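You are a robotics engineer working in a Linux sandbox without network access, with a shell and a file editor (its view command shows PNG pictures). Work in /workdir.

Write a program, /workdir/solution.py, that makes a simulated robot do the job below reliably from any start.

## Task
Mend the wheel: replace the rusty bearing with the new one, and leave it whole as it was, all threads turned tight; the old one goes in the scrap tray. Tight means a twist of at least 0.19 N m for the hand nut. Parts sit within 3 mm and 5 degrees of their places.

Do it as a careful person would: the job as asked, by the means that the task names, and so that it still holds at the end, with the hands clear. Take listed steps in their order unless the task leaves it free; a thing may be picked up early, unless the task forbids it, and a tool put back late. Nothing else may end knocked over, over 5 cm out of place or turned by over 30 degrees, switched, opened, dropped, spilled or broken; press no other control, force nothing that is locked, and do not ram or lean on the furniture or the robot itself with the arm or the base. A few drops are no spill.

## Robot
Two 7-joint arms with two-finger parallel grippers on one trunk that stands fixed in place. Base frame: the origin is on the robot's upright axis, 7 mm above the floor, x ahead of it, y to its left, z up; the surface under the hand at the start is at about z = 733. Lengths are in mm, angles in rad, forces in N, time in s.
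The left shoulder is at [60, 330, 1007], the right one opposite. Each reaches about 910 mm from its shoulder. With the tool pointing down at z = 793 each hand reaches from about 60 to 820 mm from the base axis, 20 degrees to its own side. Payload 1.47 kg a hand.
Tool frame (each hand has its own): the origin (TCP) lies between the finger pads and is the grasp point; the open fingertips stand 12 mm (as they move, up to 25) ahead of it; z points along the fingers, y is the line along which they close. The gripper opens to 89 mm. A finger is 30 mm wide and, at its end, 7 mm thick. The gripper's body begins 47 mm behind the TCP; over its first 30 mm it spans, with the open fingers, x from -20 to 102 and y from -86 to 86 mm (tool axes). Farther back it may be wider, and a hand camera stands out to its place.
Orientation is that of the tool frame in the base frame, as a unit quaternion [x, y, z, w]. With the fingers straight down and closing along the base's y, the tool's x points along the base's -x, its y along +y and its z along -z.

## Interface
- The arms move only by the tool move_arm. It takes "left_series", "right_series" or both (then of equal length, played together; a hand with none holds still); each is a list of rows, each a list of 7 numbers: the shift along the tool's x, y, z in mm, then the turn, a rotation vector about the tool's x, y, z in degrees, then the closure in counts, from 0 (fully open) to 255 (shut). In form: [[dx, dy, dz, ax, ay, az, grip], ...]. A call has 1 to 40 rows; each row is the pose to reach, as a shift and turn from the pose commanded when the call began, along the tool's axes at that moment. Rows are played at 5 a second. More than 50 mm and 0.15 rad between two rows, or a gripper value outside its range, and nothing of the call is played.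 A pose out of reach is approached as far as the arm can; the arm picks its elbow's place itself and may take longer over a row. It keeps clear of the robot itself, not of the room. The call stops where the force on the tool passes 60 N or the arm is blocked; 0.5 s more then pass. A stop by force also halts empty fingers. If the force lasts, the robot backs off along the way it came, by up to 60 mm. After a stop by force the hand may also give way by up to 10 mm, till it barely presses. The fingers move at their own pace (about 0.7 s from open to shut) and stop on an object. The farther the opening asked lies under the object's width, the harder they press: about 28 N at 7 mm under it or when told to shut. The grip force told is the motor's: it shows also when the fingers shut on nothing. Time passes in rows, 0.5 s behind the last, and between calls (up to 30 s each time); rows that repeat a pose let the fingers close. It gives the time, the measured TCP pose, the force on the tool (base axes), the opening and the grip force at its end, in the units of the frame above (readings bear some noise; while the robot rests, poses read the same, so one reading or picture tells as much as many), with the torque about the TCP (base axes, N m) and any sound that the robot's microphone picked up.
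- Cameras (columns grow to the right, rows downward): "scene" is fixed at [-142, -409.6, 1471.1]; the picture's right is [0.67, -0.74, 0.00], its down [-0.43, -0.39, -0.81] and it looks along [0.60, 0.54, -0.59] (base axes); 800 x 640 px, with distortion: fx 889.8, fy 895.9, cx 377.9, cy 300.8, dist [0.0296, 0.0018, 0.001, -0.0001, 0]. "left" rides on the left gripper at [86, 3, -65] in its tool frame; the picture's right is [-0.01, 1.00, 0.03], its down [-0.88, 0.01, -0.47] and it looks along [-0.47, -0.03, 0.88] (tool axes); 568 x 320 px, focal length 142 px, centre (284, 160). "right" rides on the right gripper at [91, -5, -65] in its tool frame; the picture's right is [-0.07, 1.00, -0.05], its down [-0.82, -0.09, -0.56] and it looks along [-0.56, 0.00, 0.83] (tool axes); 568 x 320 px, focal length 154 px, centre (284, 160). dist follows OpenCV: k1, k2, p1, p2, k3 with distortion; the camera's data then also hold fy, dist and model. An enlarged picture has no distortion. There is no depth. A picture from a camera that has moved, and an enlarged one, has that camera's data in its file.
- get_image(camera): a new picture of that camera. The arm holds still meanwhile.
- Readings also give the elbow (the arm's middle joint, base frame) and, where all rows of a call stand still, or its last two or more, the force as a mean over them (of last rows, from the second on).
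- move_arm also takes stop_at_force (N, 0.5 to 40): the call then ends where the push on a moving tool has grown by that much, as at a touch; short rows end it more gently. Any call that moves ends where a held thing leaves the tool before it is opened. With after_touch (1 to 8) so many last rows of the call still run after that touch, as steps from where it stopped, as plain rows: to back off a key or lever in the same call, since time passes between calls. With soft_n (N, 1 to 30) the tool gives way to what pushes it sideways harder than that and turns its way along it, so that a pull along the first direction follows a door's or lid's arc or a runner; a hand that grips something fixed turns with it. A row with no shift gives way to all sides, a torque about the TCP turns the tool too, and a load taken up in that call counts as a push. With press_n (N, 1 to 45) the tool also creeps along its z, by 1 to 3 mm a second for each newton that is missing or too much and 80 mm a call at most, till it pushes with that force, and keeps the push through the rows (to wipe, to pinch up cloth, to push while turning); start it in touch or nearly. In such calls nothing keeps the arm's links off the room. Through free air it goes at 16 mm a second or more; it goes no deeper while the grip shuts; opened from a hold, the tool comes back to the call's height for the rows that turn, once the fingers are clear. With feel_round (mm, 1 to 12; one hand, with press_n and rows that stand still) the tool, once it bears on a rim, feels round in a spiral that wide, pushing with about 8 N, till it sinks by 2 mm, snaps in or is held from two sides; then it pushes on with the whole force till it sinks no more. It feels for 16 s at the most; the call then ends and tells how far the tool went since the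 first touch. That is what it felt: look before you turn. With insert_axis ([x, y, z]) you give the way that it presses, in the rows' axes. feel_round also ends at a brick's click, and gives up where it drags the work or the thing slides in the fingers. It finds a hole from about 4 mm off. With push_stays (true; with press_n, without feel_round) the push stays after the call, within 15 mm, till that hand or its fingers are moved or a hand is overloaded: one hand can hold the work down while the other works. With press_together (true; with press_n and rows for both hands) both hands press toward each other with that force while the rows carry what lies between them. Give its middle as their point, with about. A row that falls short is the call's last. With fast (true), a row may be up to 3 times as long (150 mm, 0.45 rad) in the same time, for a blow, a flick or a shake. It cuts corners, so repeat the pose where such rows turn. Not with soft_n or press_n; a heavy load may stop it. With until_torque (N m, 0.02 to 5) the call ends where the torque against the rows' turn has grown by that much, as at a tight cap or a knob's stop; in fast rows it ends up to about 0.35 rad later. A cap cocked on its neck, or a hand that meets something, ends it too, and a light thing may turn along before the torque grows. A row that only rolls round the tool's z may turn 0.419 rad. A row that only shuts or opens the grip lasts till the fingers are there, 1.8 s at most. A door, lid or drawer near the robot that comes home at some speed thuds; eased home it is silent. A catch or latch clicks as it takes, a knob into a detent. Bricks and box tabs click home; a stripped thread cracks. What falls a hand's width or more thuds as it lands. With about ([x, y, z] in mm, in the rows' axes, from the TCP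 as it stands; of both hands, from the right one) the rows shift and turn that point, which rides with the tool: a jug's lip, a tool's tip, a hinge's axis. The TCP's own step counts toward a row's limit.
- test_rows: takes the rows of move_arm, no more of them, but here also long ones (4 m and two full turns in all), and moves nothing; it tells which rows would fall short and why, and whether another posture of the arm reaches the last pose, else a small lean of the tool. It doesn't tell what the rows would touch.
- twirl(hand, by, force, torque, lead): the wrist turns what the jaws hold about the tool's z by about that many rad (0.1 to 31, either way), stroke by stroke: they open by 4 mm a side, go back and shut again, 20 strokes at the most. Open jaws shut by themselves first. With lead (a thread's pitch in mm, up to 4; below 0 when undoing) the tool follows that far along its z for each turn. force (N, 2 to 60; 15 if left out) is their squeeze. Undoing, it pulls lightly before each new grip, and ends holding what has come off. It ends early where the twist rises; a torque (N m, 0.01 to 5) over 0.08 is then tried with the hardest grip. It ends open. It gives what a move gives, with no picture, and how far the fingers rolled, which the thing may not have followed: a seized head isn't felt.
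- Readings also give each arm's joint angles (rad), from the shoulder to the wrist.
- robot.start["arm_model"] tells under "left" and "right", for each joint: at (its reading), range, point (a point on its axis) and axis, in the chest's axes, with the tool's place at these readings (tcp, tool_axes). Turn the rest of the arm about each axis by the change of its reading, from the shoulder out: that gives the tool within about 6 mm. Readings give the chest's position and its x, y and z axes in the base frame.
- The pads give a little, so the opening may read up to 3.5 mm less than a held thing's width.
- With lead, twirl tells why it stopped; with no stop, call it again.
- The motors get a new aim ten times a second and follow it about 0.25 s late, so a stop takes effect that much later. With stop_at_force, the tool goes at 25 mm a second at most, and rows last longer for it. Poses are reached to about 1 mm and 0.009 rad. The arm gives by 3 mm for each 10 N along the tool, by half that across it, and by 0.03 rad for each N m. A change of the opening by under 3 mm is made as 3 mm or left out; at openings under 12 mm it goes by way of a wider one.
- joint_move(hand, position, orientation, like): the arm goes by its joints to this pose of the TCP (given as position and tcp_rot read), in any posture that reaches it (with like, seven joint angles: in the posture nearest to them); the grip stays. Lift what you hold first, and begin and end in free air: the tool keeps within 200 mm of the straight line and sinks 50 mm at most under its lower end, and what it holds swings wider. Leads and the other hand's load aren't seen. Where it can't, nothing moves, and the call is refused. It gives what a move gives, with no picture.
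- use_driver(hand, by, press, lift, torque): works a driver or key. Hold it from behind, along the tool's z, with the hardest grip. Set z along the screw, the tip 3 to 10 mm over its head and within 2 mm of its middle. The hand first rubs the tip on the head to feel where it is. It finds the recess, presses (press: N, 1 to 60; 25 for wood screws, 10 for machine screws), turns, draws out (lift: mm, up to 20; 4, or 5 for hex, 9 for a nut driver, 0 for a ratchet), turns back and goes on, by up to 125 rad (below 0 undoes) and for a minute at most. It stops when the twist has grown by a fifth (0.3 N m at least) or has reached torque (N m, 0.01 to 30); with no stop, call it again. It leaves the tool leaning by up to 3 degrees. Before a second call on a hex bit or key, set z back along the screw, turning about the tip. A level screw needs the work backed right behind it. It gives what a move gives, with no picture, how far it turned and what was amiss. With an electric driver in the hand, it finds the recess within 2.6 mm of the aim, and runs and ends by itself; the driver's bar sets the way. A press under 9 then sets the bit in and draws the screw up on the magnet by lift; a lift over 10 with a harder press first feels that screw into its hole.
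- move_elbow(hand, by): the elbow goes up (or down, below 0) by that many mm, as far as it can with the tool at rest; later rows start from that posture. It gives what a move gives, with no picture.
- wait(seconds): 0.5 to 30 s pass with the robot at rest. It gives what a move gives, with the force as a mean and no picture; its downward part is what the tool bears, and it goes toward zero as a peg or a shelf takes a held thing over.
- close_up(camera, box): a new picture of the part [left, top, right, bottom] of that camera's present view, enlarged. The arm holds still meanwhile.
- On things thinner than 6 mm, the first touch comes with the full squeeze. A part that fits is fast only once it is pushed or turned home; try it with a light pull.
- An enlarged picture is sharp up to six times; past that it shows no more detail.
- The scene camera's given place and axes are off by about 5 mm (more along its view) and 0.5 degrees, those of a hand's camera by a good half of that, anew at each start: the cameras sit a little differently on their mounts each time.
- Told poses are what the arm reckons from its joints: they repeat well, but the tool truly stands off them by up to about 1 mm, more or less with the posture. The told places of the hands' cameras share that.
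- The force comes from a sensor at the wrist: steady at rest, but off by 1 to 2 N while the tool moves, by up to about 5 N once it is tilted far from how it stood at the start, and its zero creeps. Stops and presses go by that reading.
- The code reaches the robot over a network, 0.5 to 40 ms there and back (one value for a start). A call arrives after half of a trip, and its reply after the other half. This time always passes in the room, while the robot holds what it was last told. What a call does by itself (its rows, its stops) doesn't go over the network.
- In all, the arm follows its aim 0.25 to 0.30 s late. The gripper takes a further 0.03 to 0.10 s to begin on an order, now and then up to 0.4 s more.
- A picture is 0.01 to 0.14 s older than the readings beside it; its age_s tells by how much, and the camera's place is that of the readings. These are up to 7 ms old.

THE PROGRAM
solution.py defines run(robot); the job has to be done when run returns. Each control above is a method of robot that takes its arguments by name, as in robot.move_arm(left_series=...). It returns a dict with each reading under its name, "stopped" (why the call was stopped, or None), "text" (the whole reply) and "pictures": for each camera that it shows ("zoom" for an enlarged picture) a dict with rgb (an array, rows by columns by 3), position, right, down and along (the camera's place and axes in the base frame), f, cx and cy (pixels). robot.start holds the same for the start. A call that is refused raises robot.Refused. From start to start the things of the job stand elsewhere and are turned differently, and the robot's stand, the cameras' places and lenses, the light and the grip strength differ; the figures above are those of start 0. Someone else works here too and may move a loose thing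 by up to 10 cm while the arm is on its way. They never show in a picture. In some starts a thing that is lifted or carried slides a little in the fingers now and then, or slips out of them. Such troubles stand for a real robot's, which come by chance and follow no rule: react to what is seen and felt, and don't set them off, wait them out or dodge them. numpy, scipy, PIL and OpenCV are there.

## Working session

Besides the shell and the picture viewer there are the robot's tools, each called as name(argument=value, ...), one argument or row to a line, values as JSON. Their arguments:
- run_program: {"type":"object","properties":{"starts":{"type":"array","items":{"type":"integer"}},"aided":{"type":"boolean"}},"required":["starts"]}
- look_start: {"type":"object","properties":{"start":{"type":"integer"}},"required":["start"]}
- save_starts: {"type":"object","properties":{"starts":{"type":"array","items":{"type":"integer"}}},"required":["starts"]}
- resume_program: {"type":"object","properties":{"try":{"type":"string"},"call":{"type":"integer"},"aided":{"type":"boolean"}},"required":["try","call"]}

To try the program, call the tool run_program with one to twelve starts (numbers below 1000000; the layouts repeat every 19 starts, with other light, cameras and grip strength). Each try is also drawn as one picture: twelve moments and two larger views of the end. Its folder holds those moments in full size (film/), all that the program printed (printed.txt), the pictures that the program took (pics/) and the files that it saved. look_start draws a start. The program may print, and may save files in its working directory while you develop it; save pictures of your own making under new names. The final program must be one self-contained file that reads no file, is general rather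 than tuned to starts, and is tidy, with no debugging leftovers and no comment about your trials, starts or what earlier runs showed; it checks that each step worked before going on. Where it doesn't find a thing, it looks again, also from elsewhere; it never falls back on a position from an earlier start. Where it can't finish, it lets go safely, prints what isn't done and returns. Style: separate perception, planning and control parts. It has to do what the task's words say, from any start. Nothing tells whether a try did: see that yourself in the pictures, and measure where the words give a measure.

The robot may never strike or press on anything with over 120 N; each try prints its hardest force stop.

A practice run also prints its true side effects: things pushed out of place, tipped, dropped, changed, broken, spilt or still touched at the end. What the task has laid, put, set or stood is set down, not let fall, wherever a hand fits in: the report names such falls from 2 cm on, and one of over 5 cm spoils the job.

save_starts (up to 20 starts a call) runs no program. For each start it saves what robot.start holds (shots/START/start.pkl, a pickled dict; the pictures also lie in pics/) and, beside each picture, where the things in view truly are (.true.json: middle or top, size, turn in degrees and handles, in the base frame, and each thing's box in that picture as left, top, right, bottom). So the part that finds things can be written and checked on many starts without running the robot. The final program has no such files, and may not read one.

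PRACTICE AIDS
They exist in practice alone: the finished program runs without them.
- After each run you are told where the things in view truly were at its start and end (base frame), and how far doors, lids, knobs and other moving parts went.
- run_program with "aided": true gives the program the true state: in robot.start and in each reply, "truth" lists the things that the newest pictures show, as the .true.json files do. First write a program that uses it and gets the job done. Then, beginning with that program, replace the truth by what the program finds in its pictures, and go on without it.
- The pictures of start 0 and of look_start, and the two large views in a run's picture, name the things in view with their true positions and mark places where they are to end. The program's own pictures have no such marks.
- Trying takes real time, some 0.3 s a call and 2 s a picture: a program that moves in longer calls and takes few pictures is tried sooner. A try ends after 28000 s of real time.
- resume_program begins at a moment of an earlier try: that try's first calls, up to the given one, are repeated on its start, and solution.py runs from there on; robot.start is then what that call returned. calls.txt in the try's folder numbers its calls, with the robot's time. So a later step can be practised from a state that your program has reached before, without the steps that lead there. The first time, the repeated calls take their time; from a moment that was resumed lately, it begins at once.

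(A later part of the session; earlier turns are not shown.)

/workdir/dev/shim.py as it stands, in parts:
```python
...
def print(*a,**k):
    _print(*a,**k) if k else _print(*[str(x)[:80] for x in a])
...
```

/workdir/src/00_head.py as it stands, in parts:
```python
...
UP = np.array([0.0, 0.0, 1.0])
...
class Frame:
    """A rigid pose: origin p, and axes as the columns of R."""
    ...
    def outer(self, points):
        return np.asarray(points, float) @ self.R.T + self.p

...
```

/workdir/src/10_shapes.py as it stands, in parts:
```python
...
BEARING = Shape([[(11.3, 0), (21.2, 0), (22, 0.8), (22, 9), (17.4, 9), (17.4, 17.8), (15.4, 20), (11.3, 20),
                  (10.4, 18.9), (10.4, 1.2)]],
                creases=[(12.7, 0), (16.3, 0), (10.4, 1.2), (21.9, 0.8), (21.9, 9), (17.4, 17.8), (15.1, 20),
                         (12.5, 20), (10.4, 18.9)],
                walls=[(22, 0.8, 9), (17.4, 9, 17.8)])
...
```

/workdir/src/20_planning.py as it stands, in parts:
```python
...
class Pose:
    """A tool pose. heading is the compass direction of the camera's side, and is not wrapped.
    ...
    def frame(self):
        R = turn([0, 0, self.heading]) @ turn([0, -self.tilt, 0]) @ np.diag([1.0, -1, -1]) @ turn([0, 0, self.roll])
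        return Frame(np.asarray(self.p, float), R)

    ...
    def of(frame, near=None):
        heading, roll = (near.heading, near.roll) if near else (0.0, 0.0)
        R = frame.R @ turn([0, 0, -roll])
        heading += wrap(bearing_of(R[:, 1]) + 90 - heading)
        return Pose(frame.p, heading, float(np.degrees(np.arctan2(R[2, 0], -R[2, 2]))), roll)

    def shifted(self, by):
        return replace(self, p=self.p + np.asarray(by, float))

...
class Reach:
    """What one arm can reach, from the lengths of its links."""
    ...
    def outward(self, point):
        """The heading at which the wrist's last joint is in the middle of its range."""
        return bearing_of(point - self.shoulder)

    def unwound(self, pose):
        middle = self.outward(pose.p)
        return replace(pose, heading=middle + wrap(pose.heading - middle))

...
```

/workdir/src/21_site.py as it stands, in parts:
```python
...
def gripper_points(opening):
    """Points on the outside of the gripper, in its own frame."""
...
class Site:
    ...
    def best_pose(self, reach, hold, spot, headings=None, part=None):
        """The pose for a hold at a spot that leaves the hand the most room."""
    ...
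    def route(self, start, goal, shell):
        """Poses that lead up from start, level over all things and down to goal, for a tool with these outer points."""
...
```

```bash
cd /workdir && sed -n 331,640p src/40_job.py
```

```text
    def park(self, hand):
        """Set the held part down where the hand that needs it next can take it."""
        site, part, reserved = self.site, hand.part, []
        if "wheel" in site.mounted and self.rusty is None:
            user = self.worker.reach, site.hold_for("wheel", on_bench=True)
            reserved = [(*site.free_spot(site.girth, [user]), site.girth)]
        use = next((name for name, wanted in self.wanted.items() if wanted is part), "bearing's body")
        taker = self.hand_for(site.tray_floor, hand) if part is self.rusty else self.worker
        users = [(hand.reach, hand.hold), (taker.reach, site.hold_for(use, on_bench=True))]
        self.set_down(hand, site.free_spot(part.seen.shape.radius * site.scale, users, reserved))

    def scrap(self, hand):
        site, hold = self.site, hand.hold
        if not (self.tray_checked and self.hand_for(site.tray_floor, hand) is hand
                and site.has_room(hand.reach, hold, site.tray_floor)):
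            return self.park(hand)
        self.tray_checked = False
        self.set_down(hand, site.tray_floor)
        self.look_at_standing(hand, self.rusty, hold)

    def turn_over(self, giver):
        """Pass a part from hand to hand, which leaves it the other way up."""
        site, taker, part = self.site, self.other(giver), giver.part
        place, across = np.array([400.0, 0, site.bench.z + 260]), np.array([0.0, giver.side, 0])
        while site.bench.depth_inside(place) < 100 and place[0] < min(site.stack.frame.p[0] - 120, 540):
            place[0] += 10
        self.go(giver, Pose(place + 60 * across, -90 * giver.side))
        giver.travel(Pose(place + 25 * across, -90 * giver.side, 90, 45))
        if part.seen.shape is CAP:
            hold = Hold.by_tips("cap", giver.hold.width, 9.5 * site.scale)
        else:
            hold = site.hold_for("bearing's body" if part.flipped else "upper bearing", on_bench=False)
        facing = Pose(place, -90 * taker.side, 90, 45)
        middle = facing.frame.R @ (hold.foot - [0, 0, part.height / 2])
        pose = replace(facing, p=replace(part.seen, frame=giver.tool @ giver.carried).middle - middle)
        taker.set_opening(FULL_OPENING)
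        taker.travel(pose.shifted(-120 * across), pose.shifted(-30 * across))
        giver.check_hold()
        dbg("offered", offered(giver, taker))
        taker.set_opening(hold.width + hold.play)
        if taker.move(pose, stop_at_force=8):
            raise Trouble("the hands met")
        taker.close_on(hold.width)
        giver.let_go()
        taker.note_hold(part, hold)
        self.part_hands()

    def part_hands(self):
        """Draw back the hands that face each other, and let their fingers point down again."""
        for hand in sorted(self.hands, key=lambda hand: hand.part is not None):
            if hand.pose.tilt > 65 or hand.pose.roll:
                back = hand.pose.shifted([0, (10 if hand.part else 100) * hand.side, 0])
                hand.travel(back, step=20)
                hand.travel(Pose(back.p, hand.reach.outward(back.p)) if hand.part else self.rest_pose(hand))
            if hand.part:
                hand.part.seen = replace(hand.part.seen, frame=hand.tool @ hand.carried)

    # ---- at the axle ----

    def take_from_seat(self, name, swing=0.0):
        """Grip the topmost part on the axle, with the wrist swung about that far round; the nut by its flats."""
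        site, hand, part = self.site, self.worker, self.site.mounted[name]
        heading = hand.reach.outward(part.foot) + swing
        if name == "nut":
            heading = hand.middle_heading + swing
            heading += wrap(bearing_of(part.seen.frame.R[:, 0]) + 22.5 - heading, 45)
        hold = site.hold_for(name, on_bench=False)
        pose = hold.pose(part.foot, heading)
        hand.set_opening(hold.width + hold.play)
        hand.travel(pose.at_height(hand.pose.p[2]), pose.at_height(part.foot[2] + part.height + 34), step=20)
        hand.take(part, hold, pose)

    def lift_off(self, name):
        site, hand = self.site, self.worker
        way = site.on_axle(AXLE.height)[2] + 8 - hand.tool.outer(hand.hold.foot)[2]
        hand.lift(way, step=3 if name == "cap" else 8)
        del site.mounted[name]

    def take_off(self, name):
        hand, part = self.worker, self.site.mounted[name]
        found, view = self.look_at_seat(name)
        if name == "lower bearing" or name == "upper bearing" and found.warmth(view) > RUSTY:
            self.rusty, self.wanted[name], part.name = part, self.new, "rusty bearing"
        self.take_from_seat(name, -hand.STROKE / 2 * (name == "nut"))
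        if name == "nut":
            hand.unscrew()
        self.lift_off(name)

    def has_slid(self, hand):
        """Whether the held part is no longer as it was gripped."""
        guess = replace(hand.part.seen, frame=hand.tool @ hand.carried)
        kept, slid = find_in_hand(hand.camera.close_up(guess.middle, guess.shape.radius + 12), guess)
        shift, lean = (slid.middle - guess.middle) @ hand.tool.R, np.degrees(np.arccos(min(slid.axis @ guess.axis, 1)))
        dbg("held", hand.part.name, round(kept.score, 2), round(slid.score, 2), shift, round(lean, 1))
        return slid.score > kept.score + 0.15 and (flat_distance(slid.middle, guess.middle) > 2.5 or lean > 5)

    def put_on(self, name):
        """Lower the held part along the axle until it bears."""
        site, hand, seat = self.site, self.worker, SEATS[name]
        over = site.on_axle(AXLE.height) + 8 * UP
        self.go(hand, hand.hold.pose(over, hand.reach.outward(over)))
        if name == "nut":
            hand.travel(hand.hold.pose(over, hand.middle_heading + hand.STROKE / 2))
        hand.hold = replace(hand.hold, use="again")
        if self.has_slid(hand):
            raise Trouble(f"the {hand.part.name} has slid in the fingers")
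        site.mounted[name], self.driven, self.tries, self.link.snaps = hand.part, None, 0, 0
        first_touch = hand.hold.pose(site.on_axle(seat.foot + (11 if name == "nut" else 0)), hand.pose.heading)
        for _ in range(3):
            rise = hand.touch_down(hand.pose.at_height(first_touch.p[2]), force=5)
            dbg("put on", name, rise)
            if rise < 4:
                return self.drive_home(name)
            hand.feel_in()
        self.lift_off(name)
        raise Trouble(f"the {hand.part.name} does not go down to its seat")

    def drive_home(self, name):
        site, hand = self.site, self.worker
        home = hand.hold.pose(site.on_axle(SEATS[name].foot), hand.pose.heading)
        self.driven = None
        if name == "nut":
            hand.screw_on(home)
        elif name in self.PUSH_FITS:
            hand.press(30, home.p[2] - 1)
        self.driven = name if name != "cap" or self.link.snaps else None
        hand.let_go()
        hand.lift(site.bench.z + 185 - hand.pose.p[2], step=15)

    def centre_washer(self):
        """Shut the fingers on the washer from two sides, about the axle."""
        site, hand = self.site, self.worker
        for swing in (90, 0):
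            site.mounted["washer"].seen = site.seated(SEATS["washer"])
            self.take_from_seat("washer", swing)
            hand.let_go()
            hand.lift(12)

    def press_from_above(self, name):
        """Press a push fit home with the fingertips."""
        hand, part = self.worker, self.site.mounted[name]
        width = self.PUSH_FITS[name] * self.site.scale
        pose = Hold.by_tips("press", width, part.height).pose(part.foot, hand.pose.heading)
        hand.set_opening(width)
        hand.travel(pose.at_height(max(hand.pose.p[2], pose.p[2] + 8)), pose.shifted(8 * UP), step=20, dwell=3)
        hand.touch_down(pose, force=5)
        proud = part.foot[2] - self.site.on_axle(SEATS[name].foot)[2]
        hand.press(48, hand.tool.p[2] - (5 if name == "cap" else proud - 0.3))
        self.driven = name if name != "cap" or self.link.snaps else None
        hand.lift(10)

    def make_fast(self, name):
        """Check the topmost part, and see to it if it does not sit as it should."""
        site = self.site
        off = self.look_at_seat(name)[0].frame.p - site.stack.frame.p
        self.tries += 1
        if name == "nut":
            if self.driven != name:
                self.take_from_seat(name, hand.STROKE / 2)
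                return self.drive_home(name)
            if off[2] > 3:
                self.fast, self.tries = self.fast - 1, 0
                self.take_off(name)
                return self.park(self.worker)
        elif name == "washer":
            if np.linalg.norm(off) > 1.2 and self.tries < 3:
                return self.centre_washer()
        elif off[2] > 5:
            self.take_from_seat(name)
            return self.lift_off(name)
        elif name in self.PUSH_FITS and (off[2] > 1.3 or self.driven != name) and self.tries < 3:
            return self.press_from_above(name)
        self.fast, self.tries = len(site.mounted), 0

    # ---- the order of work ----

    def fetch(self, part, name):
        """Take up a part from the bench with a grip that suits what comes next; name is its seat, if any."""
        by_top = "cap's rim" if part.seen.shape is CAP else "upper bearing" if part.flipped else "bearing's body"
        if name is None:
            self.pick_up(self.hand_for(part.foot, self.hand_for(self.site.tray_floor, self.worker)), part, by_top)
        elif part.flipped != SEATS[name].flipped:
            self.pick_up(self.hand_for(part.foot, self.other(self.worker)), part, by_top)
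        else:
            self.pick_up(self.hand_for(part.foot, self.worker), part, name)

    def deliver(self, hand, name):
        """Bring the held part to where it belongs now; name is the seat that is to be filled next."""
        part, use = hand.part, hand.hold.use
        if use == "rescue":
            self.park(hand)
        elif part is self.rusty:
            self.scrap(hand)
        elif not self.scrapped or part is not self.wanted.get(name):
            self.park(hand)
        elif part.flipped != SEATS[name].flipped:
            self.turn_over(hand)
        elif hand is self.worker and use == name:
            self.put_on(name)
        else:
            self.park(hand)

    def step(self):
        """Do the next thing that is to be done. Returns whether there was one."""
        site = self.site
        if site is None:
            self.survey()
            self.new = Part("new bearing", self.site.seated(SEATS["lower bearing"]))
            self.missing.append(self.new)
            return True
        top, empty = ([None] + list(SEATS) + [None])[len(site.mounted):][:2]
        holder = next((hand for hand in self.hands if hand.part), None)
        strays = [part for part in site.loose if not (site.stands_free(part) or part is self.rusty and self.scrapped)]
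        if holder:
            self.deliver(holder, empty)
        elif not self.wanted:
            self.gauge()
            self.wanted = dict(site.mounted)
        elif self.missing:
            self.search(self.missing[0])
        elif strays:
            self.rescue(strays[0])
        elif not self.tray_checked:
            self.look_at_tray()
        elif self.rusty is None or self.rusty in site.mounted.values():
            self.fast, self.driven, self.tries = len(site.mounted) - 1, None, 0
            self.take_off(top)
        elif not self.scrapped:
            self.fetch(self.rusty, None)
        elif self.fast < len(site.mounted):
            self.make_fast(top)
        elif empty:
            self.fetch(self.wanted[empty], empty)
        else:
            return False
        return True

    def recover(self):
        """After a setback: note what has been lost, and get the hands into free air."""
        site = self.site
        self.link.call("wait", seconds=1.5)
        for hand in self.hands:
            part, beside_axle = hand.part, flat_distance(hand.pose.p, site.stack.frame.p) > 15
            if part in site.mounted.values():
                if hand.has_hold:
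                    hand.move(hand.pose.shifted(-AXLE.height * UP), stop_at_force=4)
                hand.let_go()
            elif part and not hand.has_hold:
                hand.let_go()
                self.note_missing(part)
            elif not part and hand.closure == hand.SHUT:
                hand.grip(hand.opening + 10)
            if hand.pose.p[2] < site.bench.z + 185:
                hand.move(hand.pose.shifted(30 * (-hand.pose.frame.R[:, 2] if beside_axle else UP)), stop_at_force=15)
        self.part_hands()
        for hand in self.hands:
            if hand.hampered:
                self.unwind(hand)

    def withdraw(self):
        """Put down whatever is still held, and take the hands away from the work."""
        for hand in self.hands:
            with contextlib.suppress(Trouble):
                if hand.part:
                    self.park(hand)
            with contextlib.suppress(Trouble):
                if hand.part:
                    hand.move(hand.pose.at_height(self.site.bench.z), stop_at_force=4)
                    hand.let_go()
                self.rest(hand)

    def left_undone(self):
        if self.site is None:
            return ["nothing has been done, as the wheel and the tray were not found"]
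        return (["the rusty bearing is not in the scrap tray"] * (not self.scrapped)
                + ["the new bearing is not in the wheel"] * (self.new not in self.site.mounted.values())
                + [f"the {name} is not fast in its place" for name in list(SEATS)[self.fast:] if self.wanted])

    def work(self):
        for setbacks in range(self.SETBACKS + 1):
            try:
                if setbacks and self.site:
                    self.recover()
                while setbacks < self.SETBACKS and self.step():
                    pass
                break
            except Exception as trouble:  # whatever has gone wrong, the hands must end up safe
                dbg("TROUBLE", trouble, "" if isinstance(trouble, Trouble) else __import__("traceback").format_exc())
                print(f"Setback: {trouble}")
        if self.site:
            self.withdraw()
        undone = self.left_undone()
        print("Not done: " + "; ".join(undone) + "." if undone else "The wheel is mended.")


def run(robot):
    Job(robot).work()
```

```bash
cd /workdir && cat dev/shim.py dev/drop.py dev/ed.py dev/lib.py; cat tr.sh sg.sh f.sh lg.sh; ls runs | tail -30; df -h . | tail -1
```

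```text
# ---- dev shim ----
import pickle as _pk, time as _time
np.set_printoptions(precision=2, suppress=True, linewidth=170)
_LOG=open('log.txt','w'); _VIEWS=[]; _N=[0]
def dbg(*a):
    print(f'#{_N[0]}',*a,file=_LOG,flush=True)
def offered(giver,taker):
    o=replace(giver.part.seen, frame=giver.tool @ giver.carried)
    view = taker.camera.close_up(o.middle, 35)
    found = refine([view], scan([view], [o], lattice(np.eye(3), 5, 1), 0.7)[0], np.eye(3))
    return (found.middle - o.middle) @ taker.tool.R, found.score
_print=print
def print(*a,**k):
    _print(*a,**k) if k else _print(*[str(x)[:80] for x in a])
_call=Link.call
def _c(self,name,**kw):
    r=_call(self,name,**kw); _N[0]+=1
    if 'left_position' in r:
        for h in ('left','right'):
            if h+'_series' in kw or kw.get('hand')==h or (name=='wait' and r[h+'_finger_force']>5):
                F=Frame(np.array(r[h+'_position']),Rotation.from_quat(r[h+'_tcp_rot']).as_matrix()); P=Pose.of(F)
                extra=[l for l in r['text'].split('\n') if not l.startswith(('left_','right_','chest','t:','stops so far','left joints','right joints'))]
                dbg(f"   {name[:5]} {h[0]} t={r['t']} p={F.p} h={P.heading:.1f} tl={P.tilt:.1f} F={r[h+'_ft_force']} Mz={r[h+'_moment'][2]} o={r[h+'_opening']} q={np.round(r[h+'_joint angles'][4:],1)}",
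                    {k:v for k,v in kw.items() if not k.endswith('series')} or '', [e.replace('the force on the tool changed by as much as was asked','dF').split('; the commanded')[0][:150] for e in extra] or '')
    return r
Link.call=_c
_view=Camera._view
def _v(self,picture):
    v=_view(self,picture); v.n=_N[0]
    _VIEWS.append((_N[0],self.name,{k:x for k,x in picture.items() if k!='rgb'},(self.mount.p,self.mount.R),v.hand and (v.hand[0].p,v.hand[0].R,v.hand[1])))
    return v
Camera._view=_v
_run=run
def run(robot):
    t=_time.time(); c=_time.process_time()
    try: _run(robot)
    finally:
        _pk.dump(_VIEWS,open('views.pkl','wb')); dbg('real',_time.time()-t,'cpu',_time.process_time()-c)

# ---- state saving for resume ----
import io as _io, os as _os
def _named():
    g=globals(); d={k:v for k,v in g.items() if isinstance(v,(Shape,Wires)) or (isinstance(v,type) and v.__module__==Shape.__module__)}
    return d
def _enc(o,memo):
    for k,v in _NAMED.items():
        if v is o: return ('N',k)
    if isinstance(o,Link): return ('L',)
    if type(o).__name__ in _NAMED and type(o) is _NAMED[type(o).__name__]:
        if id(o) in memo: return ('R',id(o))
        memo[id(o)]=1; return ('O',type(o).__name__,id(o),{k:_enc(v,memo) for k,v in o.__dict__.items()})
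    if isinstance(o,list): return ('l',[_enc(v,memo) for v in o])
    if isinstance(o,tuple): return ('t',[_enc(v,memo) for v in o])
    if isinstance(o,dict): return ('d',{k:_enc(v,memo) for k,v in o.items()})
    return ('v',o)
def _dec(e,memo,link):
    t=e[0]
    if t=='N': return _NAMED[e[1]]
    if t=='L': return link
    if t=='R': return memo[e[1]]
    if t=='O':
        o=object.__new__(_NAMED[e[1]]); memo[e[2]]=o
        for k,v in e[3].items(): o.__dict__[k]=_dec(v,memo,link)
        return o
    if t=='l': return [_dec(v,memo,link) for v in e[1]]
    if t=='t': return tuple(_dec(v,memo,link) for v in e[1])
    if t=='d': return {k:_dec(v,memo,link) for k,v in e[1].items()}
    return e[1]
_NAMED=_named()
_step=Job.step; _init=Job.__init__
def _s(self):
    _pk.dump(_enc(self,{}),open(f'state_{_N[0]}.pkl','wb')); dbg('STEP t=',self.link.readings['t'])
    return _step(self)
Job.step=_s
def _i(self,robot):
    if RESUME is None: return _init(self,robot)
    self.__dict__.update(_dec(_pk.loads(__import__('zlib').decompress(__import__('base64').b64decode(RESUME[1]))),{},Link(robot)).__dict__); _N[0]=RESUME[0]
    self.link.call('wait',seconds=0.5)
Job.__init__=_i
# ---- dev: induced drops ----
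_rng=np.random.default_rng(); _D=[0]; _play0=Arm._play; HAZ=0.025; MAXD=5
def _pl(self,rows,**o):
    if getattr(self,'part',None) and not o and self.closure==255 and _D[0]<MAXD and self.part.name not in _D and np.abs(np.array(rows)[-1,:3]).max()>20 and self.has_hold and abs(self.force[2])<9:
        k=_rng.geometric(HAZ)-1
        if k<len(rows):
            _D[0]+=1; _D.append(self.part.name); dbg('DROP',self.part.name)
            c=255*(1-(self.opening+7)/88.8)
            _play0(self,rows[:k]+[r[:6]+[c] for r in (rows+rows[-1:]*3)[k:k+3]][:40-k]); _play0(self,[[0.0]*6+[255.0]])
            return 'the held thing left the tool'
    return _play0(self,rows,**o)
Arm._play=_pl
_T=[]
def print(*a,**k):
    if k: return _print(*a,**k)
    if 'Setback' not in a[0]: return _print(a[0][:60],len(_T),_D[0])
    _T.append(a[0])
    if sum(t==a[0] for t in _T[-5:])>=3 and 'left the tool' not in a[0]: _print('ABORT',a[0],len(_T),_D[0]); raise SystemExit
_r2=run
def run(robot):
    try: _r2(robot)
    except SystemExit: pass
def sub(f,a,b):
    import glob
    f=glob.glob(f'/workdir/src/{f}*')[0] if f[0].isdigit() else f
    s=open(f).read(); assert s.count(a)==1,(f,a,s.count(a)); open(f,'w').write(s.replace(a,b))
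def between(f,a,b,new):
    import glob
    f=glob.glob(f'/workdir/src/{f}*')[0] if f[0].isdigit() else f
    s=open(f).read(); assert s.count(a)==1,(f,a,s.count(a)); i=s.index(a); j=s.index(b,i+1); open(f,'w').write(s[:i]+new+s[j:])
import glob,pickle,re,json,os,sys,time
for f in sorted(glob.glob('/workdir/src/[0-2]*.py')): exec(compile(open(f).read(),f,'exec'))
np.set_printoptions(precision=2,suppress=True,linewidth=170)
class Run:
    def __init__(s,name):
        s.d=f'/workdir/runs/{name}/'; s.meta=pickle.load(open(s.d+'views.pkl','rb'))
        fs=[f for f in sorted(glob.glob(s.d+'pics/*.json'),key=lambda f:int(os.path.basename(f).split('_')[0])) if 'true' not in f and not os.path.basename(f).startswith('000')]
        s.files={}; j=0
        for m in s.meta:
            while True:
                c=json.load(open(fs[j])); j+=1
                if np.allclose(c['position'],m[2]['position']) and c['f']==m[2]['f'] and c['cx']==m[2]['cx']: break
            s.files[m[0]]=fs[j-1][:-5]+'.png'
        s.by={m[0]:m for m in s.meta}
    def view(s,n):
        n,cam,pic,off,hand=s.by[n]
        v=View(dict(pic,rgb=cv2.imread(s.files[n])[:,:,::-1]),Frame(*off) if isinstance(off,tuple) else upright(*off),hand and (Frame(hand[0],hand[1]),hand[2])); v.cam=cam; v.n=n; return v
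def draw(v,*ss,h=320,label=''):
    im=np.ascontiguousarray(v.rgb[:,:,::-1]).astype(np.uint8)
    for s,col in zip(ss,[(0,255,0),(0,0,255),(255,0,255),(255,255,0)]*9):
        if s is None: continue
        for u in v.project(s.edges(v)[0]): cv2.circle(im,tuple((u*4).round().astype(int)),3,col,-1,cv2.LINE_AA,2)
    im=cv2.resize(im,(int(im.shape[1]*h/im.shape[0]),h),interpolation=cv2.INTER_AREA)
    cv2.putText(im,f"{getattr(v,'n','')} {label}",(3,14),0,0.5,(0,255,255),1); return im
def mont(ims,cols,out='/workdir/pics/b.png'):
    H=max(i.shape[0] for i in ims); ims=[np.pad(i,((0,H-i.shape[0]),(0,0),(0,0))) for i in ims]
    rows=[np.hstack(ims[i:i+cols]) for i in range(0,len(ims),cols)]; W=max(r.shape[1] for r in rows)
    cv2.imwrite(out,np.vstack([np.pad(r,((0,0),(0,W-r.shape[1]),(0,0))) for r in rows]))
#!/bin/bash
# tr.sh run: story of troubles
./sg.sh $1 ${2:-0} ${3:-99999} | grep 'DROP\|TROUBLE\|found\|fallen\|rescue\|Error' | grep -v 'left the tool$' | sed 's/TROUBLE the/!/; s/Pose(p=array//; s/, roll.*tilt=/ -> /; s/, play.*//; s/\([0-9][0-9]\)\.[0-9]*/\1/g; s/\(\.[0-9]\)[0-9] /\1 /g; s/stopped in row//; s/arm did not get there/arm/' | cut -c1-95
#!/bin/bash
grep -v '^#[0-9]*    ' /workdir/runs/$1/log.txt | grep -v 'cand\|STEP' | awk -v a=${2:-0} -v b=${3:-99999} '{n=substr($1,2)+0} n>=a && n<=b' | sed 's/np.float64//g; s/\([0-9]\.[0-9][0-9]\)[0-9]*/\1/g; s/  */ /g' | cut -c1-170
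#!/bin/bash
./lg.sh $1 $2 $3 330 | sed 's/ q=\[[^]]*\]//; s/move_ . //; s/(left hand)//; s/(right hand)//; s/ t=[0-9.]*//' | grep -v 'STEP\|cand' | cut -c1-${4:-150}
#!/bin/bash
# lg.sh run from to [width]: detailed log of calls from..to
awk -v a=$2 -v b=$3 '{n=substr($1,2)+0} n>=a && n<=b' /workdir/runs/$1/log.txt | sed 's/np.float64//g; s/\([0-9]\.[0-9][0-9]\)[0-9]*/\1/g; s/  */ /g; s/stopped in row/SR/; s/the force on the tool changed/dF/; s/stop_at_force/saf/; s/, /,/g' | cut -c1-${4:-170}
013_start13
013_start2
013_start3
013_start4
013_start6
013_start8
013_start9
014_start1
015_start1
016_start1
016_start13
016_start3
016_start4
016_start6
016_start9
017_start4
018_start3
018_start4
019_start0
019_start10
019_start16
019_start2
019_start5
019_start7
020_start11
020_start15
020_start2
020_start3
020_start6
020_start7
/dev/vda        252G  5.8G   76G   8% /
```

```bash
cd /workdir && ./lg.sh 020_start15 0 12 330 | head -12; python - <<'E'
import pickle,glob
exec(open('/workdir/dev/lib.py').read())
for f in sorted(glob.glob('shots/*/start.pkl'),key=lambda f:int(f.split('/')[1])):
    s=pickle.load(open(f,'rb'))
    out=[]
    for n,side in (('left',1),('right',-1)):
        F=Frame(np.array(s[n+'_position']),Rotation.from_quat(s[n+'_tcp_rot']).as_matrix()); P=Pose.of(F); r=Reach(s,n)
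        q=s[n+'_joint angles']; u=r.unwound(P)
        out.append(f"{np.round(F.p)} h={u.heading:.0f} out={r.outward(F.p):.0f} mid={u.heading-side*np.degrees(q[6]):.0f} q7={q[6]:.1f}")
    print(f.split('/')[1],*out)
E
```

```text
#0 STEP t= 0.0
#4 move_ l t=5.2 p=[ 413.7 169.6 1022.5] h=-24.2 tl=40.0 F=[-0.1,0.0,-0.2] Mz=-0.02 o=88.8 q=[ 0.6 0.5 -0.4] 
#5 move_ r t=7.8 p=[ 436.7 -305.9 1053.3] h=-109.6 tl=14.4 F=[0.1,-0.3,0.0] Mz=-0.01 o=88.8 q=[-1.3 2.7 -3.1] ["right hand out of reach,approached as far as the arm can: row 10 (row 10: the arm would meet the robot's body; short by 5.0 mm and 0.14 rad)"]
#6 move_ r t=8.5 p=[ 436.6 -306. 1053.5] h=-109.6 tl=14.5 F=[0.1,0.0,-0.1] Mz=0.0 o=88.8 q=[-1.3 2.7 -3.1] ["right hand out of reach,approached as far as the arm can: row 1 (row 1: the arm would meet the robot's body; short by 5.0 mm and 0.14 rad)"]
#6 TROUBLE the right arm did not get there: None 
#6 STEP t= 8.5
#10 move_ l t=10.0 p=[316.8 120.8 961.8] h=-39.5 tl=40.2 F=[-0.2,0.1,-0.2] Mz=0.01 o=88.8 q=[ 0.7 0.4 -0.5] 
#11 move_ r t=10.8 p=[ 435.5 -305.5 1053.5] h=-109.1 tl=14.4 F=[0.2,-0.1,0.1] Mz=0.0 o=88.8 q=[-1.3 2.7 -3.1] ["right hand out of reach,approached as far as the arm can: row 1 (row 1: the arm would meet the robot's body; short by 10.0 mm and 0.12 rad)"]
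#11 TROUBLE the right arm did not get there: None 
#11 STEP t= 10.8
0 [ 352.  172. 1155.] h=-180 out=-28 mid=-36 q7=-2.5 [ 353. -170. 1146.] h=180 out=29 mid=42 q7=-2.4
1 [ 400.  233. 1075.] h=-180 out=-16 mid=-22 q7=-2.8 [ 385.  -70. 1062.] h=180 out=39 mid=39 q7=-2.5
2 [ 374.  115. 1164.] h=-180 out=-34 mid=-38 q7=-2.5 [ 404. -226. 1090.] h=180 out=17 mid=48 q7=-2.3
3 [ 348.  179. 1123.] h=-180 out=-28 mid=-36 q7=-2.5 [ 356. -164. 1124.] h=180 out=29 mid=41 q7=-2.4
4 [ 353.  169. 1100.] h=-180 out=-29 mid=-42 q7=-2.4 [ 375. -111. 1128.] h=180 out=35 mid=39 q7=-2.5
5 [ 358.  158. 1130.] h=-180 out=-30 mid=-36 q7=-2.5 [ 382.  -90. 1152.] h=180 out=37 mid=38 q7=-2.5
6 [ 337.  200. 1120.] h=-180 out=-25 mid=-42 q7=-2.4 [ 373. -118. 1127.] h=180 out=34 mid=40 q7=-2.4
7 [ 374.  116. 1107.] h=-180 out=-34 mid=-38 q7=-2.5 [ 350. -175. 1127.] h=180 out=28 mid=42 q7=-2.4
8 [ 359.  157. 1098.] h=-180 out=-30 mid=-45 q7=-2.4 [ 334. -204. 1143.] h=180 out=25 mid=44 q7=-2.4
9 [ 413.  209. 1081.] h=-180 out=-19 mid=-48 q7=-2.3 [ 364. -144. 1156.] h=180 out=31 mid=40 q7=-2.4
10 [ 386.   64. 1146.] h=-180 out=-39 mid=-40 q7=-2.4 [ 334. -205. 1119.] h=180 out=25 mid=41 q7=-2.4
11 [ 410.  215. 1101.] h=-180 out=-18 mid=-47 q7=-2.3 [ 361. -150. 1128.] h=180 out=31 mid=42 q7=-2.4
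12 [ 428.  174. 1073.] h=-180 out=-23 mid=-45 q7=-2.4 [ 369. -131. 1120.] h=180 out=33 mid=40 q7=-2.4
13 [ 386.   65. 1074.] h=-180 out=-39 mid=-40 q7=-2.4 [ 414. -208. 1093.] h=180 out=19 mid=47 q7=-2.3
14 [ 381.   90. 1133.] h=-180 out=-37 mid=-37 q7=-2.5 [ 346. -184. 1107.] h=180 out=27 mid=41 q7=-2.4
15 [ 458.   70. 1153.] h=-180 out=-33 mid=-33 q7=-2.6 [ 449. -349. 1071.] h=-180 out=-3 mid=-330 q7=-2.6
16 [ 350.  176. 1128.] h=-180 out=-28 mid=-36 q7=-2.5 [ 362. -151. 1128.] h=180 out=31 mid=40 q7=-2.4
17 [ 383.  260. 1074.] h=-180 out=-12 mid=-28 q7=-2.7 [ 386.  -68. 1174.] h=180 out=39 mid=38 q7=-2.5
18 [ 373.  116. 1135.] h=-180 out=-34 mid=-38 q7=-2.5 [ 349. -178. 1114.] h=180 out=28 mid=41 q7=-2.4
19 [ 408.  217. 1096.] h=-180 out=-18 mid=-22 q7=-2.8 [ 374. -114. 1116.] h=180 out=35 mid=40 q7=-2.5
```

```bash
cd /workdir && ./f.sh 020_start7 228 238 230; echo; ./f.sh 020_start11 82 88 200; echo; ./lg.sh 020_start11 198 206 260
```

```text
#229 seat lower bearing [0. 0. 5.51] 0.78 warmth 0.98
#230 p=[480.7 38. 837.4] h=-35.0 tl=40.0 F=[1.3,0.4,0.1] Mz=-0.09 o=54.8 
#231 p=[480.1 38.2 815.6] h=-35.0 tl=40.0 F=[1.4,0.3,-0.2] Mz=-0.09 o=54.8 {'saf': 5} 
#232 p=[480.2 38.1 811.2] h=-35.0 tl=40.0 F=[1.0,-0.2,0.0] Mz=-0.03 o=54.8 {'saf': 5} 
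#233 p=[479.9 37.5 811.4] h=-35.0 tl=40.0 F=[1.1,-0.5,0.0] Mz=-0.1 o=40.7 
#234 p=[480.2 37.6 907.2] h=-34.9 tl=39.9 F=[1.2,-0.1,-0.4] Mz=-0.05 o=40.7 
#235 p=[476. 32.5 867.8] h=-28.1 tl=36.2 F=[-0.4,0.0,-1.9] Mz=-0.05 o=32.9 ['SR 5 : the force on the tool passed its limit at 76 N (the readings are from after the stop)']
#235 TROUBLE the left arm did not get there: SR 5 : the force on the tool passed its limit at 76 N (the readings are from after the stop); the commanded pose is now the measured one 
#236 wait l p=[476. 32.5 867.8] h=-28.1 tl=36.1 F=[-1.6,1.3,-0.3] Mz=-0.06 o=32.9 {'seconds': 1.5} 
#237 p=[476.9 31.1 869.9] h=-28.0 tl=36.3 F=[1.1,0.3,0.0] Mz=-0.07 o=54.4 
#238 p=[476.7 31.6 899.5] h=-28.0 tl=36.4 F=[1.3,-0.3,0.0] Mz=-0.03 o=54.4 {'saf': 15} 

#82 p=[533.2 42.7 894.5] h=-31.2 tl=-0.1 F=[0.7,0.3,0.7] Mz=0.01 o=25.6 
#83 p=[533.8 42.3 915.8] h=-31.2 tl=-0.1 F=[0.1,-0.2,0.0] Mz=0.0 o=25.6 ['heard: pop']
#84 p=[423.1 103.7 802.1] h=38.1 tl=0.3 F=[0.2,-0.1,0.2] Mz=0.01 o=25.6 
#85 p=[422.4 103.6 787.7] h=38.0 tl=0.3 F=[0.3,-0.1,0.3] Mz=0.0 o=25.6 {'saf': 3.0} ['SR 1 : dF']
#85 set down cap [423.29 103.46 734.3 ] 38.04 rise 25.08
#85 TROUBLE the cap met something on its way down 
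#86 wait l p=[422.7 103.4 788.1] h=38.0 tl=0.3 F=[0.1,-0.1,0.2] Mz=0.0 o=25.6 {'seconds': 1.5} 
#87 p=[422.7 103.4 817.8] h=37.9 tl=0.3 F=[0.1,0.2,0.0] Mz=0.01 o=25.6 {'saf': 15} 
#87 DROP cap
#88 p=[419.5 64. 838.2] h=-32.9 tl=0.0 F=[0.1,-0.1,0.3] Mz=0.01 o=32.4 

#198 seat upper bearing [0. 0. 0.01] 0.92 warmth 0.82
#199 move_ l t=237.9 p=[533.9 43. 882.5] h=-31.2 tl=-0.1 F=[0.3,-0.1,0.4] Mz=0.01 o=56.9 q=[-0.6 1.1 0.4] 
#200 move_ l t=239.0 p=[533.4 42.5 869.7] h=-31.2 tl=-0.1 F=[0.2,0.0,0.5] Mz=0.0 o=56.9 q=[-0.6 1.1 0.4] {'saf': 5} 
#201 move_ l t=240.2 p=[533.3 42.5 864.6] h=-31.2 tl=-0.1 F=[0.5,-0.2,0.2] Mz=0.01 o=56.9 q=[-0.6 1.1 0.4] {'saf': 5} 
#202 move_ l t=241.7 p=[533.3 42.6 864.6] h=-31.2 tl=-0.1 F=[0.5,-0.3,0.2] Mz=0.07 o=43.6 q=[-0.6 1.1 0.4] 
#203 move_ l t=243.9 p=[533.3 42.2 923.5] h=-31.2 tl=-0.1 F=[0.4,-0.1,-0.7] Mz=0.01 o=43.6 q=[-0.5 1.2 0.3] 
#203 STEP t= 243.9
#204 move_ l t=246.0 p=[555.3 -59.3 922.1] h=-65.5 tl=-0.1 F=[0.3,-0.2,-0.5] Mz=0.0 o=43.6 q=[-1.2 1.6 0. ] ['left hand out of reach,approached as far as the arm can: row 7 (row 7: joint 1 at its end (1 is at the shoulder); short by 24.0 mm and 0.14 rad)']
#204 TROUBLE the left arm did not get there: None 
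#205 wait l t=248.0 p=[555.3 -59.1 922.2] h=-65.5 tl=-0.1 F=[0.1,0.2,-0.5] Mz=0.0 o=43.6 q=[-1.2 1.6 0. ] {'seconds': 1.5} 
#205 DROP rusty bearing
#206 move_ l t=248.7 p=[556.1 -58.7 928. ] h=-65.5 tl=-0.1 F=[0.3,0.2,-0.6] Mz=0.0 o=43.6 q=[-1.2 1.6 0. ] ['left hand out of reach,approached as far as the arm can: row 1 (row 1: joint 1 at its end (1 is at the shoulder); short by 21.0 mm and 0.0 rad)']
```

```bash
cd /workdir && ./sg.sh 020_start7 150 262; grep -n "^ *23[3-6]\b" runs/020_start7/calls.txt | cut -c1-900
```

```text
#151 seat washer [0.1 0.03 0. ] 0.91 warmth 0.05
#159 set down washer [512.64 225.23 738. ] -33.01 rise 1.60
#164 seat upper bearing [0. 0. 0.28] 0.9 warmth 0.05
#172 set down upper bearing [302.64 145.23 738. ] -37.27 rise 0.74
#177 seat wheel [0. 0. 0.39] 0.84 warmth 0.06
#185 set down wheel [312.64 15.23 738. ] -51.23 rise 0.54
#190 seat spacer [ 0. 0. -0.19] 0.9 warmth 1.05
#194 DROP spacer
#196 TROUBLE the left arm did not get there: the held thing left the tool 
#202 seat spacer [ 0. 0. -0.34] 0.91 warmth 1.06
#210 set down spacer [552.64 145.23 738. ] -120.54 rise -0.18
#215 seat lower bearing [0. 0. 0.35] 0.75 warmth 0.98
#219 DROP rusty bearing
#221 TROUBLE the left arm did not get there: the held thing left the tool 
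#229 seat lower bearing [0. 0. 5.51] 0.78 warmth 0.98
#235 TROUBLE the left arm did not get there: stopped in row 5 (left hand): the force on the tool passed its limit at 76 N (the readings are from after the stop); the comm
#244 map [485.41 -95.58 768. ] 103.28 0.76 [(88, (282.5)), (178, (265.0)), (-92, (285.0)), (1, (140.0))]
233:233 294.4 s move_arm
234:234 297.5 s move_arm
235:235 300.5 s move_arm
236:236 302.5 s wait
```

```bash
cd /workdir && ./f.sh 020_start7 214 229 200; ls runs/020_start7 | head -50 | tr '\n' ' '; ls runs/020_start7/film | head -20 | tr '\n' ' '; cat > dev/st.py <<'E'
# load a saved state:  job=state('020_start7',234)
import glob,pickle,sys,os
for f in sorted(glob.glob('/workdir/src/[3-4]*.py')): exec(compile(open(f).read(),f,'exec'))
def dbg(*a): print('  dbg',*a)
_NAMED={k:v for k,v in globals().items() if isinstance(v,(Shape,Wires)) or isinstance(v,type)}
def _dec(e,memo,link):
    t=e[0]
    if t=='N': return _NAMED[e[1]]
    if t=='L': return link
    if t=='R': return memo[e[1]]
    if t=='O':
        o=object.__new__(_NAMED[e[1]]); memo[e[2]]=o
        for k,v in e[3].items(): o.__dict__[k]=_dec(v,memo,link)
        return o
    if t=='l': return [_dec(v,memo,link) for v in e[1]]
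    if t=='t': return tuple(_dec(v,memo,link) for v in e[1])
    if t=='d': return {k:_dec(v,memo,link) for k,v in e[1].items()}
    return e[1]
def state(run,n): return _dec(pickle.load(open(f'/workdir/runs/{run}/state_{n}.pkl','rb')),{},None)
E
python - <<'E'
exec(open('/workdir/dev/lib.py').read()); exec(open('/workdir/dev/st.py').read())
j=state('020_start7',234); h=j.hands[0]; s=j.site
print(h.pose,h.hold,h.carried, s.stack.frame.p, s.scale, s.tray_floor, j.tray_checked, list(s.mounted))
shell=np.vstack([gripper_points(40.7),[(0,0,24)],h.carried.outer(BEARING.hull*s.scale),[h.hold.foot]])
p=s.best_pose(h.reach,h.hold,s.tray_floor); print(p)
for r in s.route(h.pose,p.shifted(40*UP),shell): print(r)
E
```

```text
#215 seat lower bearing [0. 0. 0.35] 0.75 warmth 0.98
#216 p=[478.9 37.3 832. ] h=-34.8 tl=39.9 F=[1.1,0.2,0.1] Mz=-0.06 o=54.8 
#217 p=[479.4 38.1 811.2] h=-34.8 tl=39.9 F=[1.3,-0.2,0.1] Mz=-0.04 o=54.8 {'saf': 5} 
#218 p=[479.1 37.2 806.8] h=-34.8 tl=39.9 F=[1.1,-0.1,-0.1] Mz=-0.04 o=54.8 {'saf': 5} 
#219 p=[479.3 37.6 807. ] h=-34.7 tl=39.9 F=[0.8,0.1,2.5] Mz=0.05 o=40.7 
#219 DROP rusty bearing
#220 p=[479.5 37.3 845.2] h=-34.7 tl=40.0 F=[1.2,0.3,0.4] Mz=-0.08 o=48.1 
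#221 p=[479.9 37.6 845.5] h=-34.6 tl=40.1 F=[2.3,2.1,-0.1] Mz=-0.15 o=18.1 
#221 TROUBLE the left arm did not get there: the held thing left the tool 
#222 wait l p=[479.9 37.6 845.4] h=-34.7 tl=40.0 F=[1.6,0.4,0.1] Mz=0.22 o=18.1 {'seconds': 1.5} 
#223 p=[479.5 37.1 845.3] h=-34.7 tl=40.0 F=[1.1,0.2,0.0] Mz=-0.06 o=55.1 
#224 p=[479.3 37.3 874.6] h=-34.7 tl=40.0 F=[1.6,-0.1,0.0] Mz=-0.07 o=55.1 {'saf': 15} 
#225 p=[479.4 37. 976.3] h=-34.7 tl=40.0 F=[1.5,0.0,0.0] Mz=-0.08 o=88.8 
#226 joint l p=[ 300.2 479.9 1048.4] h=31.8 tl=0.0 F=[0.1,0.3,-0.4] Mz=0.01 o=88.8 {'hand': 'left','position': [300.0,480.0,1048.0],'like': [0.88,-0.33,-0.22,1.96,-0.07,1.50,-2.47],'orientation': [0.9
#227 p=[484.1 36.2 922.4] h=-34.4 tl=-0.0 F=[-0.1,0.1,-0.4] Mz=0.0 o=88.8 
#229 seat lower bearing [0. 0. 5.51] 0.78 warmth 0.98
calls.txt film film.png log.txt pics printed.txt solution.py state_0.pkl state_143.pkl state_148.pkl state_156.pkl state_16.pkl state_161.pkl state_169.pkl state_174.pkl state_182.pkl state_187.pkl state_199.pkl state_207.pkl state_212.pkl state_224.pkl state_234.pkl state_240.pkl state_265.pkl state_280.pkl state_285.pkl state_287.pkl state_295.pkl state_303.pkl state_305.pkl state_314.pkl state_321.pkl state_324.pkl state_332.pkl state_339.pkl state_342.pkl state_350.pkl state_362.pkl state_365.pkl state_373.pkl state_384.pkl state_387.pkl state_396.pkl state_403.pkl state_406.pkl state_418.pkl state_43.pkl state_452.pkl state_461.pkl state_527.pkl 00_0s.png 01_38s.png 02_61s.png 03_99s.png 04_124s.png 05_176s.png 06_220s.png 07_302s.png 08_381s.png 09_529s.png 10_622s.png 11_697s.png Pose(p=array([479.34,  37.62, 907.46]), heading=np.float64(-34.876215086302025), tilt=np.float64(40.0), roll=np.float64(0.0)) Hold(use='lower bearing', foot=array([-14.25,   0.  ,  22.22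]), tilt=40, width=40.7, play=14.0) Frame(p=array([-14.25,  -0.01,  22.22]), R=array([[ 0.63, -0.44,  0.64],
       [-0.57, -0.82,  0.  ],
       [ 0.53, -0.37, -0.77]])) [482.54  35.39 738.  ] 0.9269948145157284 [485.41 -95.58 742.  ] True []
Pose(p=array([482.15, -96.46, 768.18]), heading=np.float64(14.99480357548385), tilt=40, roll=0.0)
Pose(p=array([479.34,  37.62, 911.  ]), heading=np.float64(-34.876215086302025), tilt=np.float64(40.0), roll=np.float64(0.0))
Pose(p=array([482.15, -96.46, 911.  ]), heading=np.float64(14.99480357548385), tilt=40, roll=0.0)
Pose(p=array([482.15, -96.46, 808.18]), heading=np.float64(14.99480357548385), tilt=40, roll=0.0)
```

```bash
cd /workdir && ./lg.sh 020_start7 230 240 140 | grep -v STEP; for r in runs/016* runs/019* runs/020*; do echo $r; grep -h 'tl=[34][0-9]\.' $r/log.txt | awk '{n=substr($1,2)+0} n>45' | grep -v 'o=88' | sed 's/ F=.*o=/ o=/; s/{.*//; s/ t=[0-9.]*//; s/  */ /g' | awk '{h=$0; sub(/.*h=/,"",h); sub(/ .*/,"",h); if ((h-l)^2>25) print; l=h}' | head -8; done
```

```text
#230 move_ l t=290.4 p=[480.7 38. 837.4] h=-35.0 tl=40.0 F=[1.3,0.4,0.1] Mz=-0.09 o=54.8 q=[ 0.5 -0.4 -0.5] 
#231 move_ l t=291.9 p=[480.1 38.2 815.6] h=-35.0 tl=40.0 F=[1.4,0.3,-0.2] Mz=-0.09 o=54.8 q=[ 0.5 -0.5 -0.5] {'saf': 5} 
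#232 move_ l t=293.0 p=[480.2 38.1 811.2] h=-35.0 tl=40.0 F=[1.0,-0.2,0.0] Mz=-0.03 o=54.8 q=[ 0.5 -0.5 -0.5] {'saf': 5} 
#233 move_ l t=294.4 p=[479.9 37.5 811.4] h=-35.0 tl=40.0 F=[1.1,-0.5,0.0] Mz=-0.1 o=40.7 q=[ 0.5 -0.5 -0.5] 
#234 move_ l t=297.5 p=[480.2 37.6 907.2] h=-34.9 tl=39.9 F=[1.2,-0.1,-0.4] Mz=-0.05 o=40.7 q=[ 0.5 -0.1 -0.4] 
#235 move_ l t=300.5 p=[476. 32.5 867.8] h=-28.1 tl=36.2 F=[-0.4,0.0,-1.9] Mz=-0.05 o=32.9 q=[ 1.1 -0.1 -0.8] ['SR 5 (left hand): the force 
#235 TROUBLE the left arm did not get there: SR 5 (left hand): the force on the tool passed its limit at 76 N (the readings are from after t
#236 wait l t=302.5 p=[476. 32.5 867.8] h=-28.1 tl=36.1 F=[-1.6,1.3,-0.3] Mz=-0.06 o=32.9 q=[ 1.1 -0.1 -0.8] {'seconds': 1.5} 
#237 move_ l t=303.4 p=[476.9 31.1 869.9] h=-28.0 tl=36.3 F=[1.1,0.3,0.0] Mz=-0.07 o=54.4 q=[ 1.1 -0.1 -0.8] 
#238 move_ l t=305.2 p=[476.7 31.6 899.5] h=-28.0 tl=36.4 F=[1.3,-0.3,0.0] Mz=-0.03 o=54.4 q=[ 0.8 -0. -0.5] {'saf': 15} 
#239 move_ l t=306.2 p=[477.1 33. 980.1] h=-27.9 tl=36.3 F=[1.3,0.2,0.0] Mz=-0.05 o=54.4 q=[ 0.9 0.4 -0.5] 
#240 joint l t=311.2 p=[ 299.9 480.3 1047.8] h=31.9 tl=-0.1 F=[-0.2,0.3,-0.3] Mz=0.02 o=54.4 q=[ 0.3 1.5 -0.4] {'hand': 'left','position': [
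runs/016_start1
runs/016_start13
runs/016_start3
#210 move_ l p=[610.2 35. 832.1] h=-28.2 tl=40.1 o=56.4 q=[-0.2 -0.2 0.2] 
#217 move_ l p=[515.2 102.7 802.5] h=-56.8 tl=39.9 o=40.8 q=[-0.1 -0.2 -0.8] 
#225 move_ l p=[388.5 -19. 813.8] h=-46.8 tl=40.2 o=71.3 q=[ 0.7 -0.7 -0.8] 
#234 move_ l p=[610.2 35.6 908.8] h=-28.3 tl=39.9 o=42.0 q=[ 1.7 -0.7 -2. ] 
runs/016_start4
#210 move_ l p=[538.9 54.1 846.9] h=-30.2 tl=40.2 o=57.7 q=[-0.3 -0.3 0.3] 
#215 move_ l p=[335.8 82. 941.4] h=-41.7 tl=39.9 o=44.0 q=[ 0.7 0.1 -0.4] 
#225 move_ l p=[654.8 -26.7 828.6] h=-31.0 tl=40.2 o=74.4 q=[ 0. -0.1 -0. ] 
#228 move_ l p=[656.1 -28.5 800.2] h=-61.4 tl=40.3 o=58.3 q=[-0.3 0.1 -0.6] 
#245 move_ l p=[652.6 -32. 829.6] h=-1.1 tl=40.0 o=74.1 q=[-0.5 0.2 1.2] 
#256 move_ l p=[652. -35.9 828.2] h=38.4 tl=40.4 o=74.1 q=[-0.2 0.9 1.6] 
#270 move_ r p=[ 621.4 -125.5 828.3] h=30.1 tl=40.2 o=74.1 q=[ 1.8 0.2 -1.8] 
#279 move_ r p=[658.4 2.8 815.3] h=19.2 tl=40.2 o=43.1 q=[ 1.3 0. -0.8] 
runs/016_start6
runs/016_start9
#215 move_ l p=[521. 94.9 840.2] h=-27.3 tl=39.9 o=56.8 q=[ 0.1 -0.4 -0.1] 
#220 move_ l p=[481.8 33.7 936. ] h=-35.0 tl=39.9 o=43.7 q=[ 0.2 -0. -0.1] 
#222 move_ l p=[555.3 -27.7 812. ] h=4.2 tl=40.1 o=43.7 q=[-0.9 0.2 1.7] 
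#230 move_ l p=[435.1 -37.7 824.3] h=-44.2 tl=40.0 o=73.9 q=[-1.1 -0.8 1.4] 
#239 move_ l p=[521.4 95.8 922.3] h=-27.0 tl=39.8 o=43.7 q=[-1.6 -0.7 1.7] 
runs/019_start0
#395 move_ l p=[488.3 57.5 831.5] h=-32.4 tl=39.8 o=57.6 q=[ 0.8 -0.5 -0.8] 
#400 move_ l p=[382.6 -10.5 926.9] h=-46.7 tl=40.1 o=43.2 q=[ 1.3 0. -1. ] 
#402 move_ l p=[437.9 -70.9 803.2] h=-16.5 tl=39.8 o=42.9 q=[ 0.8 -0.2 0.2] 
#410 move_ l p=[307.4 -4.2 814. ] h=-53.3 tl=40.1 o=73.2 q=[-0.1 -0.6 0.1] 
#419 move_ l p=[489.7 58. 914.3] h=-32.1 tl=39.9 o=43.2 q=[-1.7 -0.5 1.7] 
runs/019_start10
#276 move_ r p=[554.9 -28. 840.5] h=31.5 tl=40.2 o=56.4 q=[ 1.9 0.1 -1.6] 
runs/019_start16
runs/019_start2
runs/019_start5
runs/019_start7
#545 move_ l p=[301.3 144.8 826.9] h=-44.1 tl=49.2 o=40.3 q=[-0.6 -1.7 0.8] ['left hand out of reach, approached as far as the arm can: row 20 (row 20: joint 4, 6 at its end (1 is at the shoulder); short by 1.0 mm and 0.122 rad)']
runs/020_start11
runs/020_start15
runs/020_start2
#425 move_ l p=[445.2 61.1 817.3] h=-34.5 tl=40.8 o=40.7 q=[-0.8 -0.7 0.9] 
#481 move_ r p=[481.7 -5.4 814.5] h=17.2 tl=42.0 o=22.9 q=[-0.9 -0.5 1.6] 
runs/020_start3
#372 move_ l p=[611. 35.4 827.6] h=-28.3 tl=40.1 o=55.9 q=[ 1.8 0.1 -1.5] 
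#377 move_ l p=[513.4 102.3 801.9] h=-56.9 tl=40.2 o=40.8 q=[ 1.8 0.6 -2.2] 
#387 move_ l p=[387.4 -21.3 813.2] h=-47.1 tl=40.0 o=72.0 q=[-2.2 0.5 1.6] 
#396 move_ l p=[610.8 35.7 908.3] h=-28.1 tl=40.0 o=42.0 q=[-1.6 0.5 1.1] 
runs/020_start6
runs/020_start7
#216 move_ l p=[478.9 37.3 832. ] h=-34.8 tl=39.9 o=54.8 q=[ 0.2 -0.4 -0.2] 
#235 move_ l p=[476. 32.5 867.8] h=-28.1 tl=36.2 o=32.9 q=[ 1.1 -0.1 -0.8] ['stopped in row 5 (left hand): the force on the tool passed its limit at 76 N (the readings are from after the stop)']
#306 move_ l p=[ 358.8 -111.7 819.8] h=-55.8 tl=39.8 o=70.7 q=[ 2.1 0.5 -1.5] 
#315 move_ l p=[480.3 37.2 908.9] h=-34.8 tl=39.8 o=40.3 q=[ 1.6 0.4 -1.2] 
```

```bash
cd /workdir && python - <<'E'
import pickle,glob,json
exec(open('/workdir/dev/lib.py').read())
s=pickle.load(open('shots/0/start.pkl','rb'))
m=s['arm_model']['left']
print({k:np.round(np.array(v),2).tolist() for k,v in m.items() if k in('range','at')})
r=Reach(s,'left'); print(r.__dict__); J=np.array(m['point']); print(np.linalg.norm(np.diff(J,axis=0),axis=1))
for n in range(19):
    t=json.load(open(glob.glob(f'shots/{n}/pics/*scene*.true.json')[0]))
    if n==0: print(str(t)[:700])
E
```

```text
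{'at': [0.87, -0.47, -0.26, 1.93, -0.12, 1.67, -2.52], 'range': [[-3.05, 3.05], [-2.02, 2.06], [-3.05, 3.05], [-0.05, 3.16], [-3.05, 3.05], [-1.66, 3.11], [-3.05, 3.05]]}
{'shoulder': array([  59.9,  330.1, 1006.9]), 'length': np.float64(648.7590097445188), 'hand_length': np.float64(246.78223999999997), 'hand_offset': np.float64(75.99142510025717)}
[  0.   292.95  52.5  351.15   0.   123.22]
{'time_s': 0.0, 'things': [{'name': 'bearing', 'centre': [311.0, -7.0, 743.0], 'size': [43.0, 43.0, 20.0], 'yaw': 160.0, 'tilt': 0, 'foot_top_z': [733.0, 753.0], 'box': [365, 511, 407, 553]}, {'name': 'tyred wheel', 'centre': [492.0, 56.0, 812.0], 'size': [148.0, 148.0, 51.0], 'yaw': -91.0, 'tilt': 0, 'foot_top_z': [786.0, 837.0], 'box': [388, 320, 518, 416]}, {'name': 'bearing', 'centre': [492.0, 56.0, 836.0], 'size': [43.0, 43.0, 20.0], 'yaw': -91.0, 'tilt': 180, 'foot_top_z': [826.0, 846.0], 'box': [434, 349, 472, 361]}, {'name': 'thrust washer', 'centre': [492.0, 56.0, 848.0], 'size': [51.0, 51.0, 4.0], 'yaw': -91.0, 'tilt': 0, 'foot_top_z': [846.0, 850.0], 'box': [431, 330, 476, 357]}, Traceback (most recent call last):
  File "<stdin>", line 8, in <module>
IndexError: list index out of range
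```

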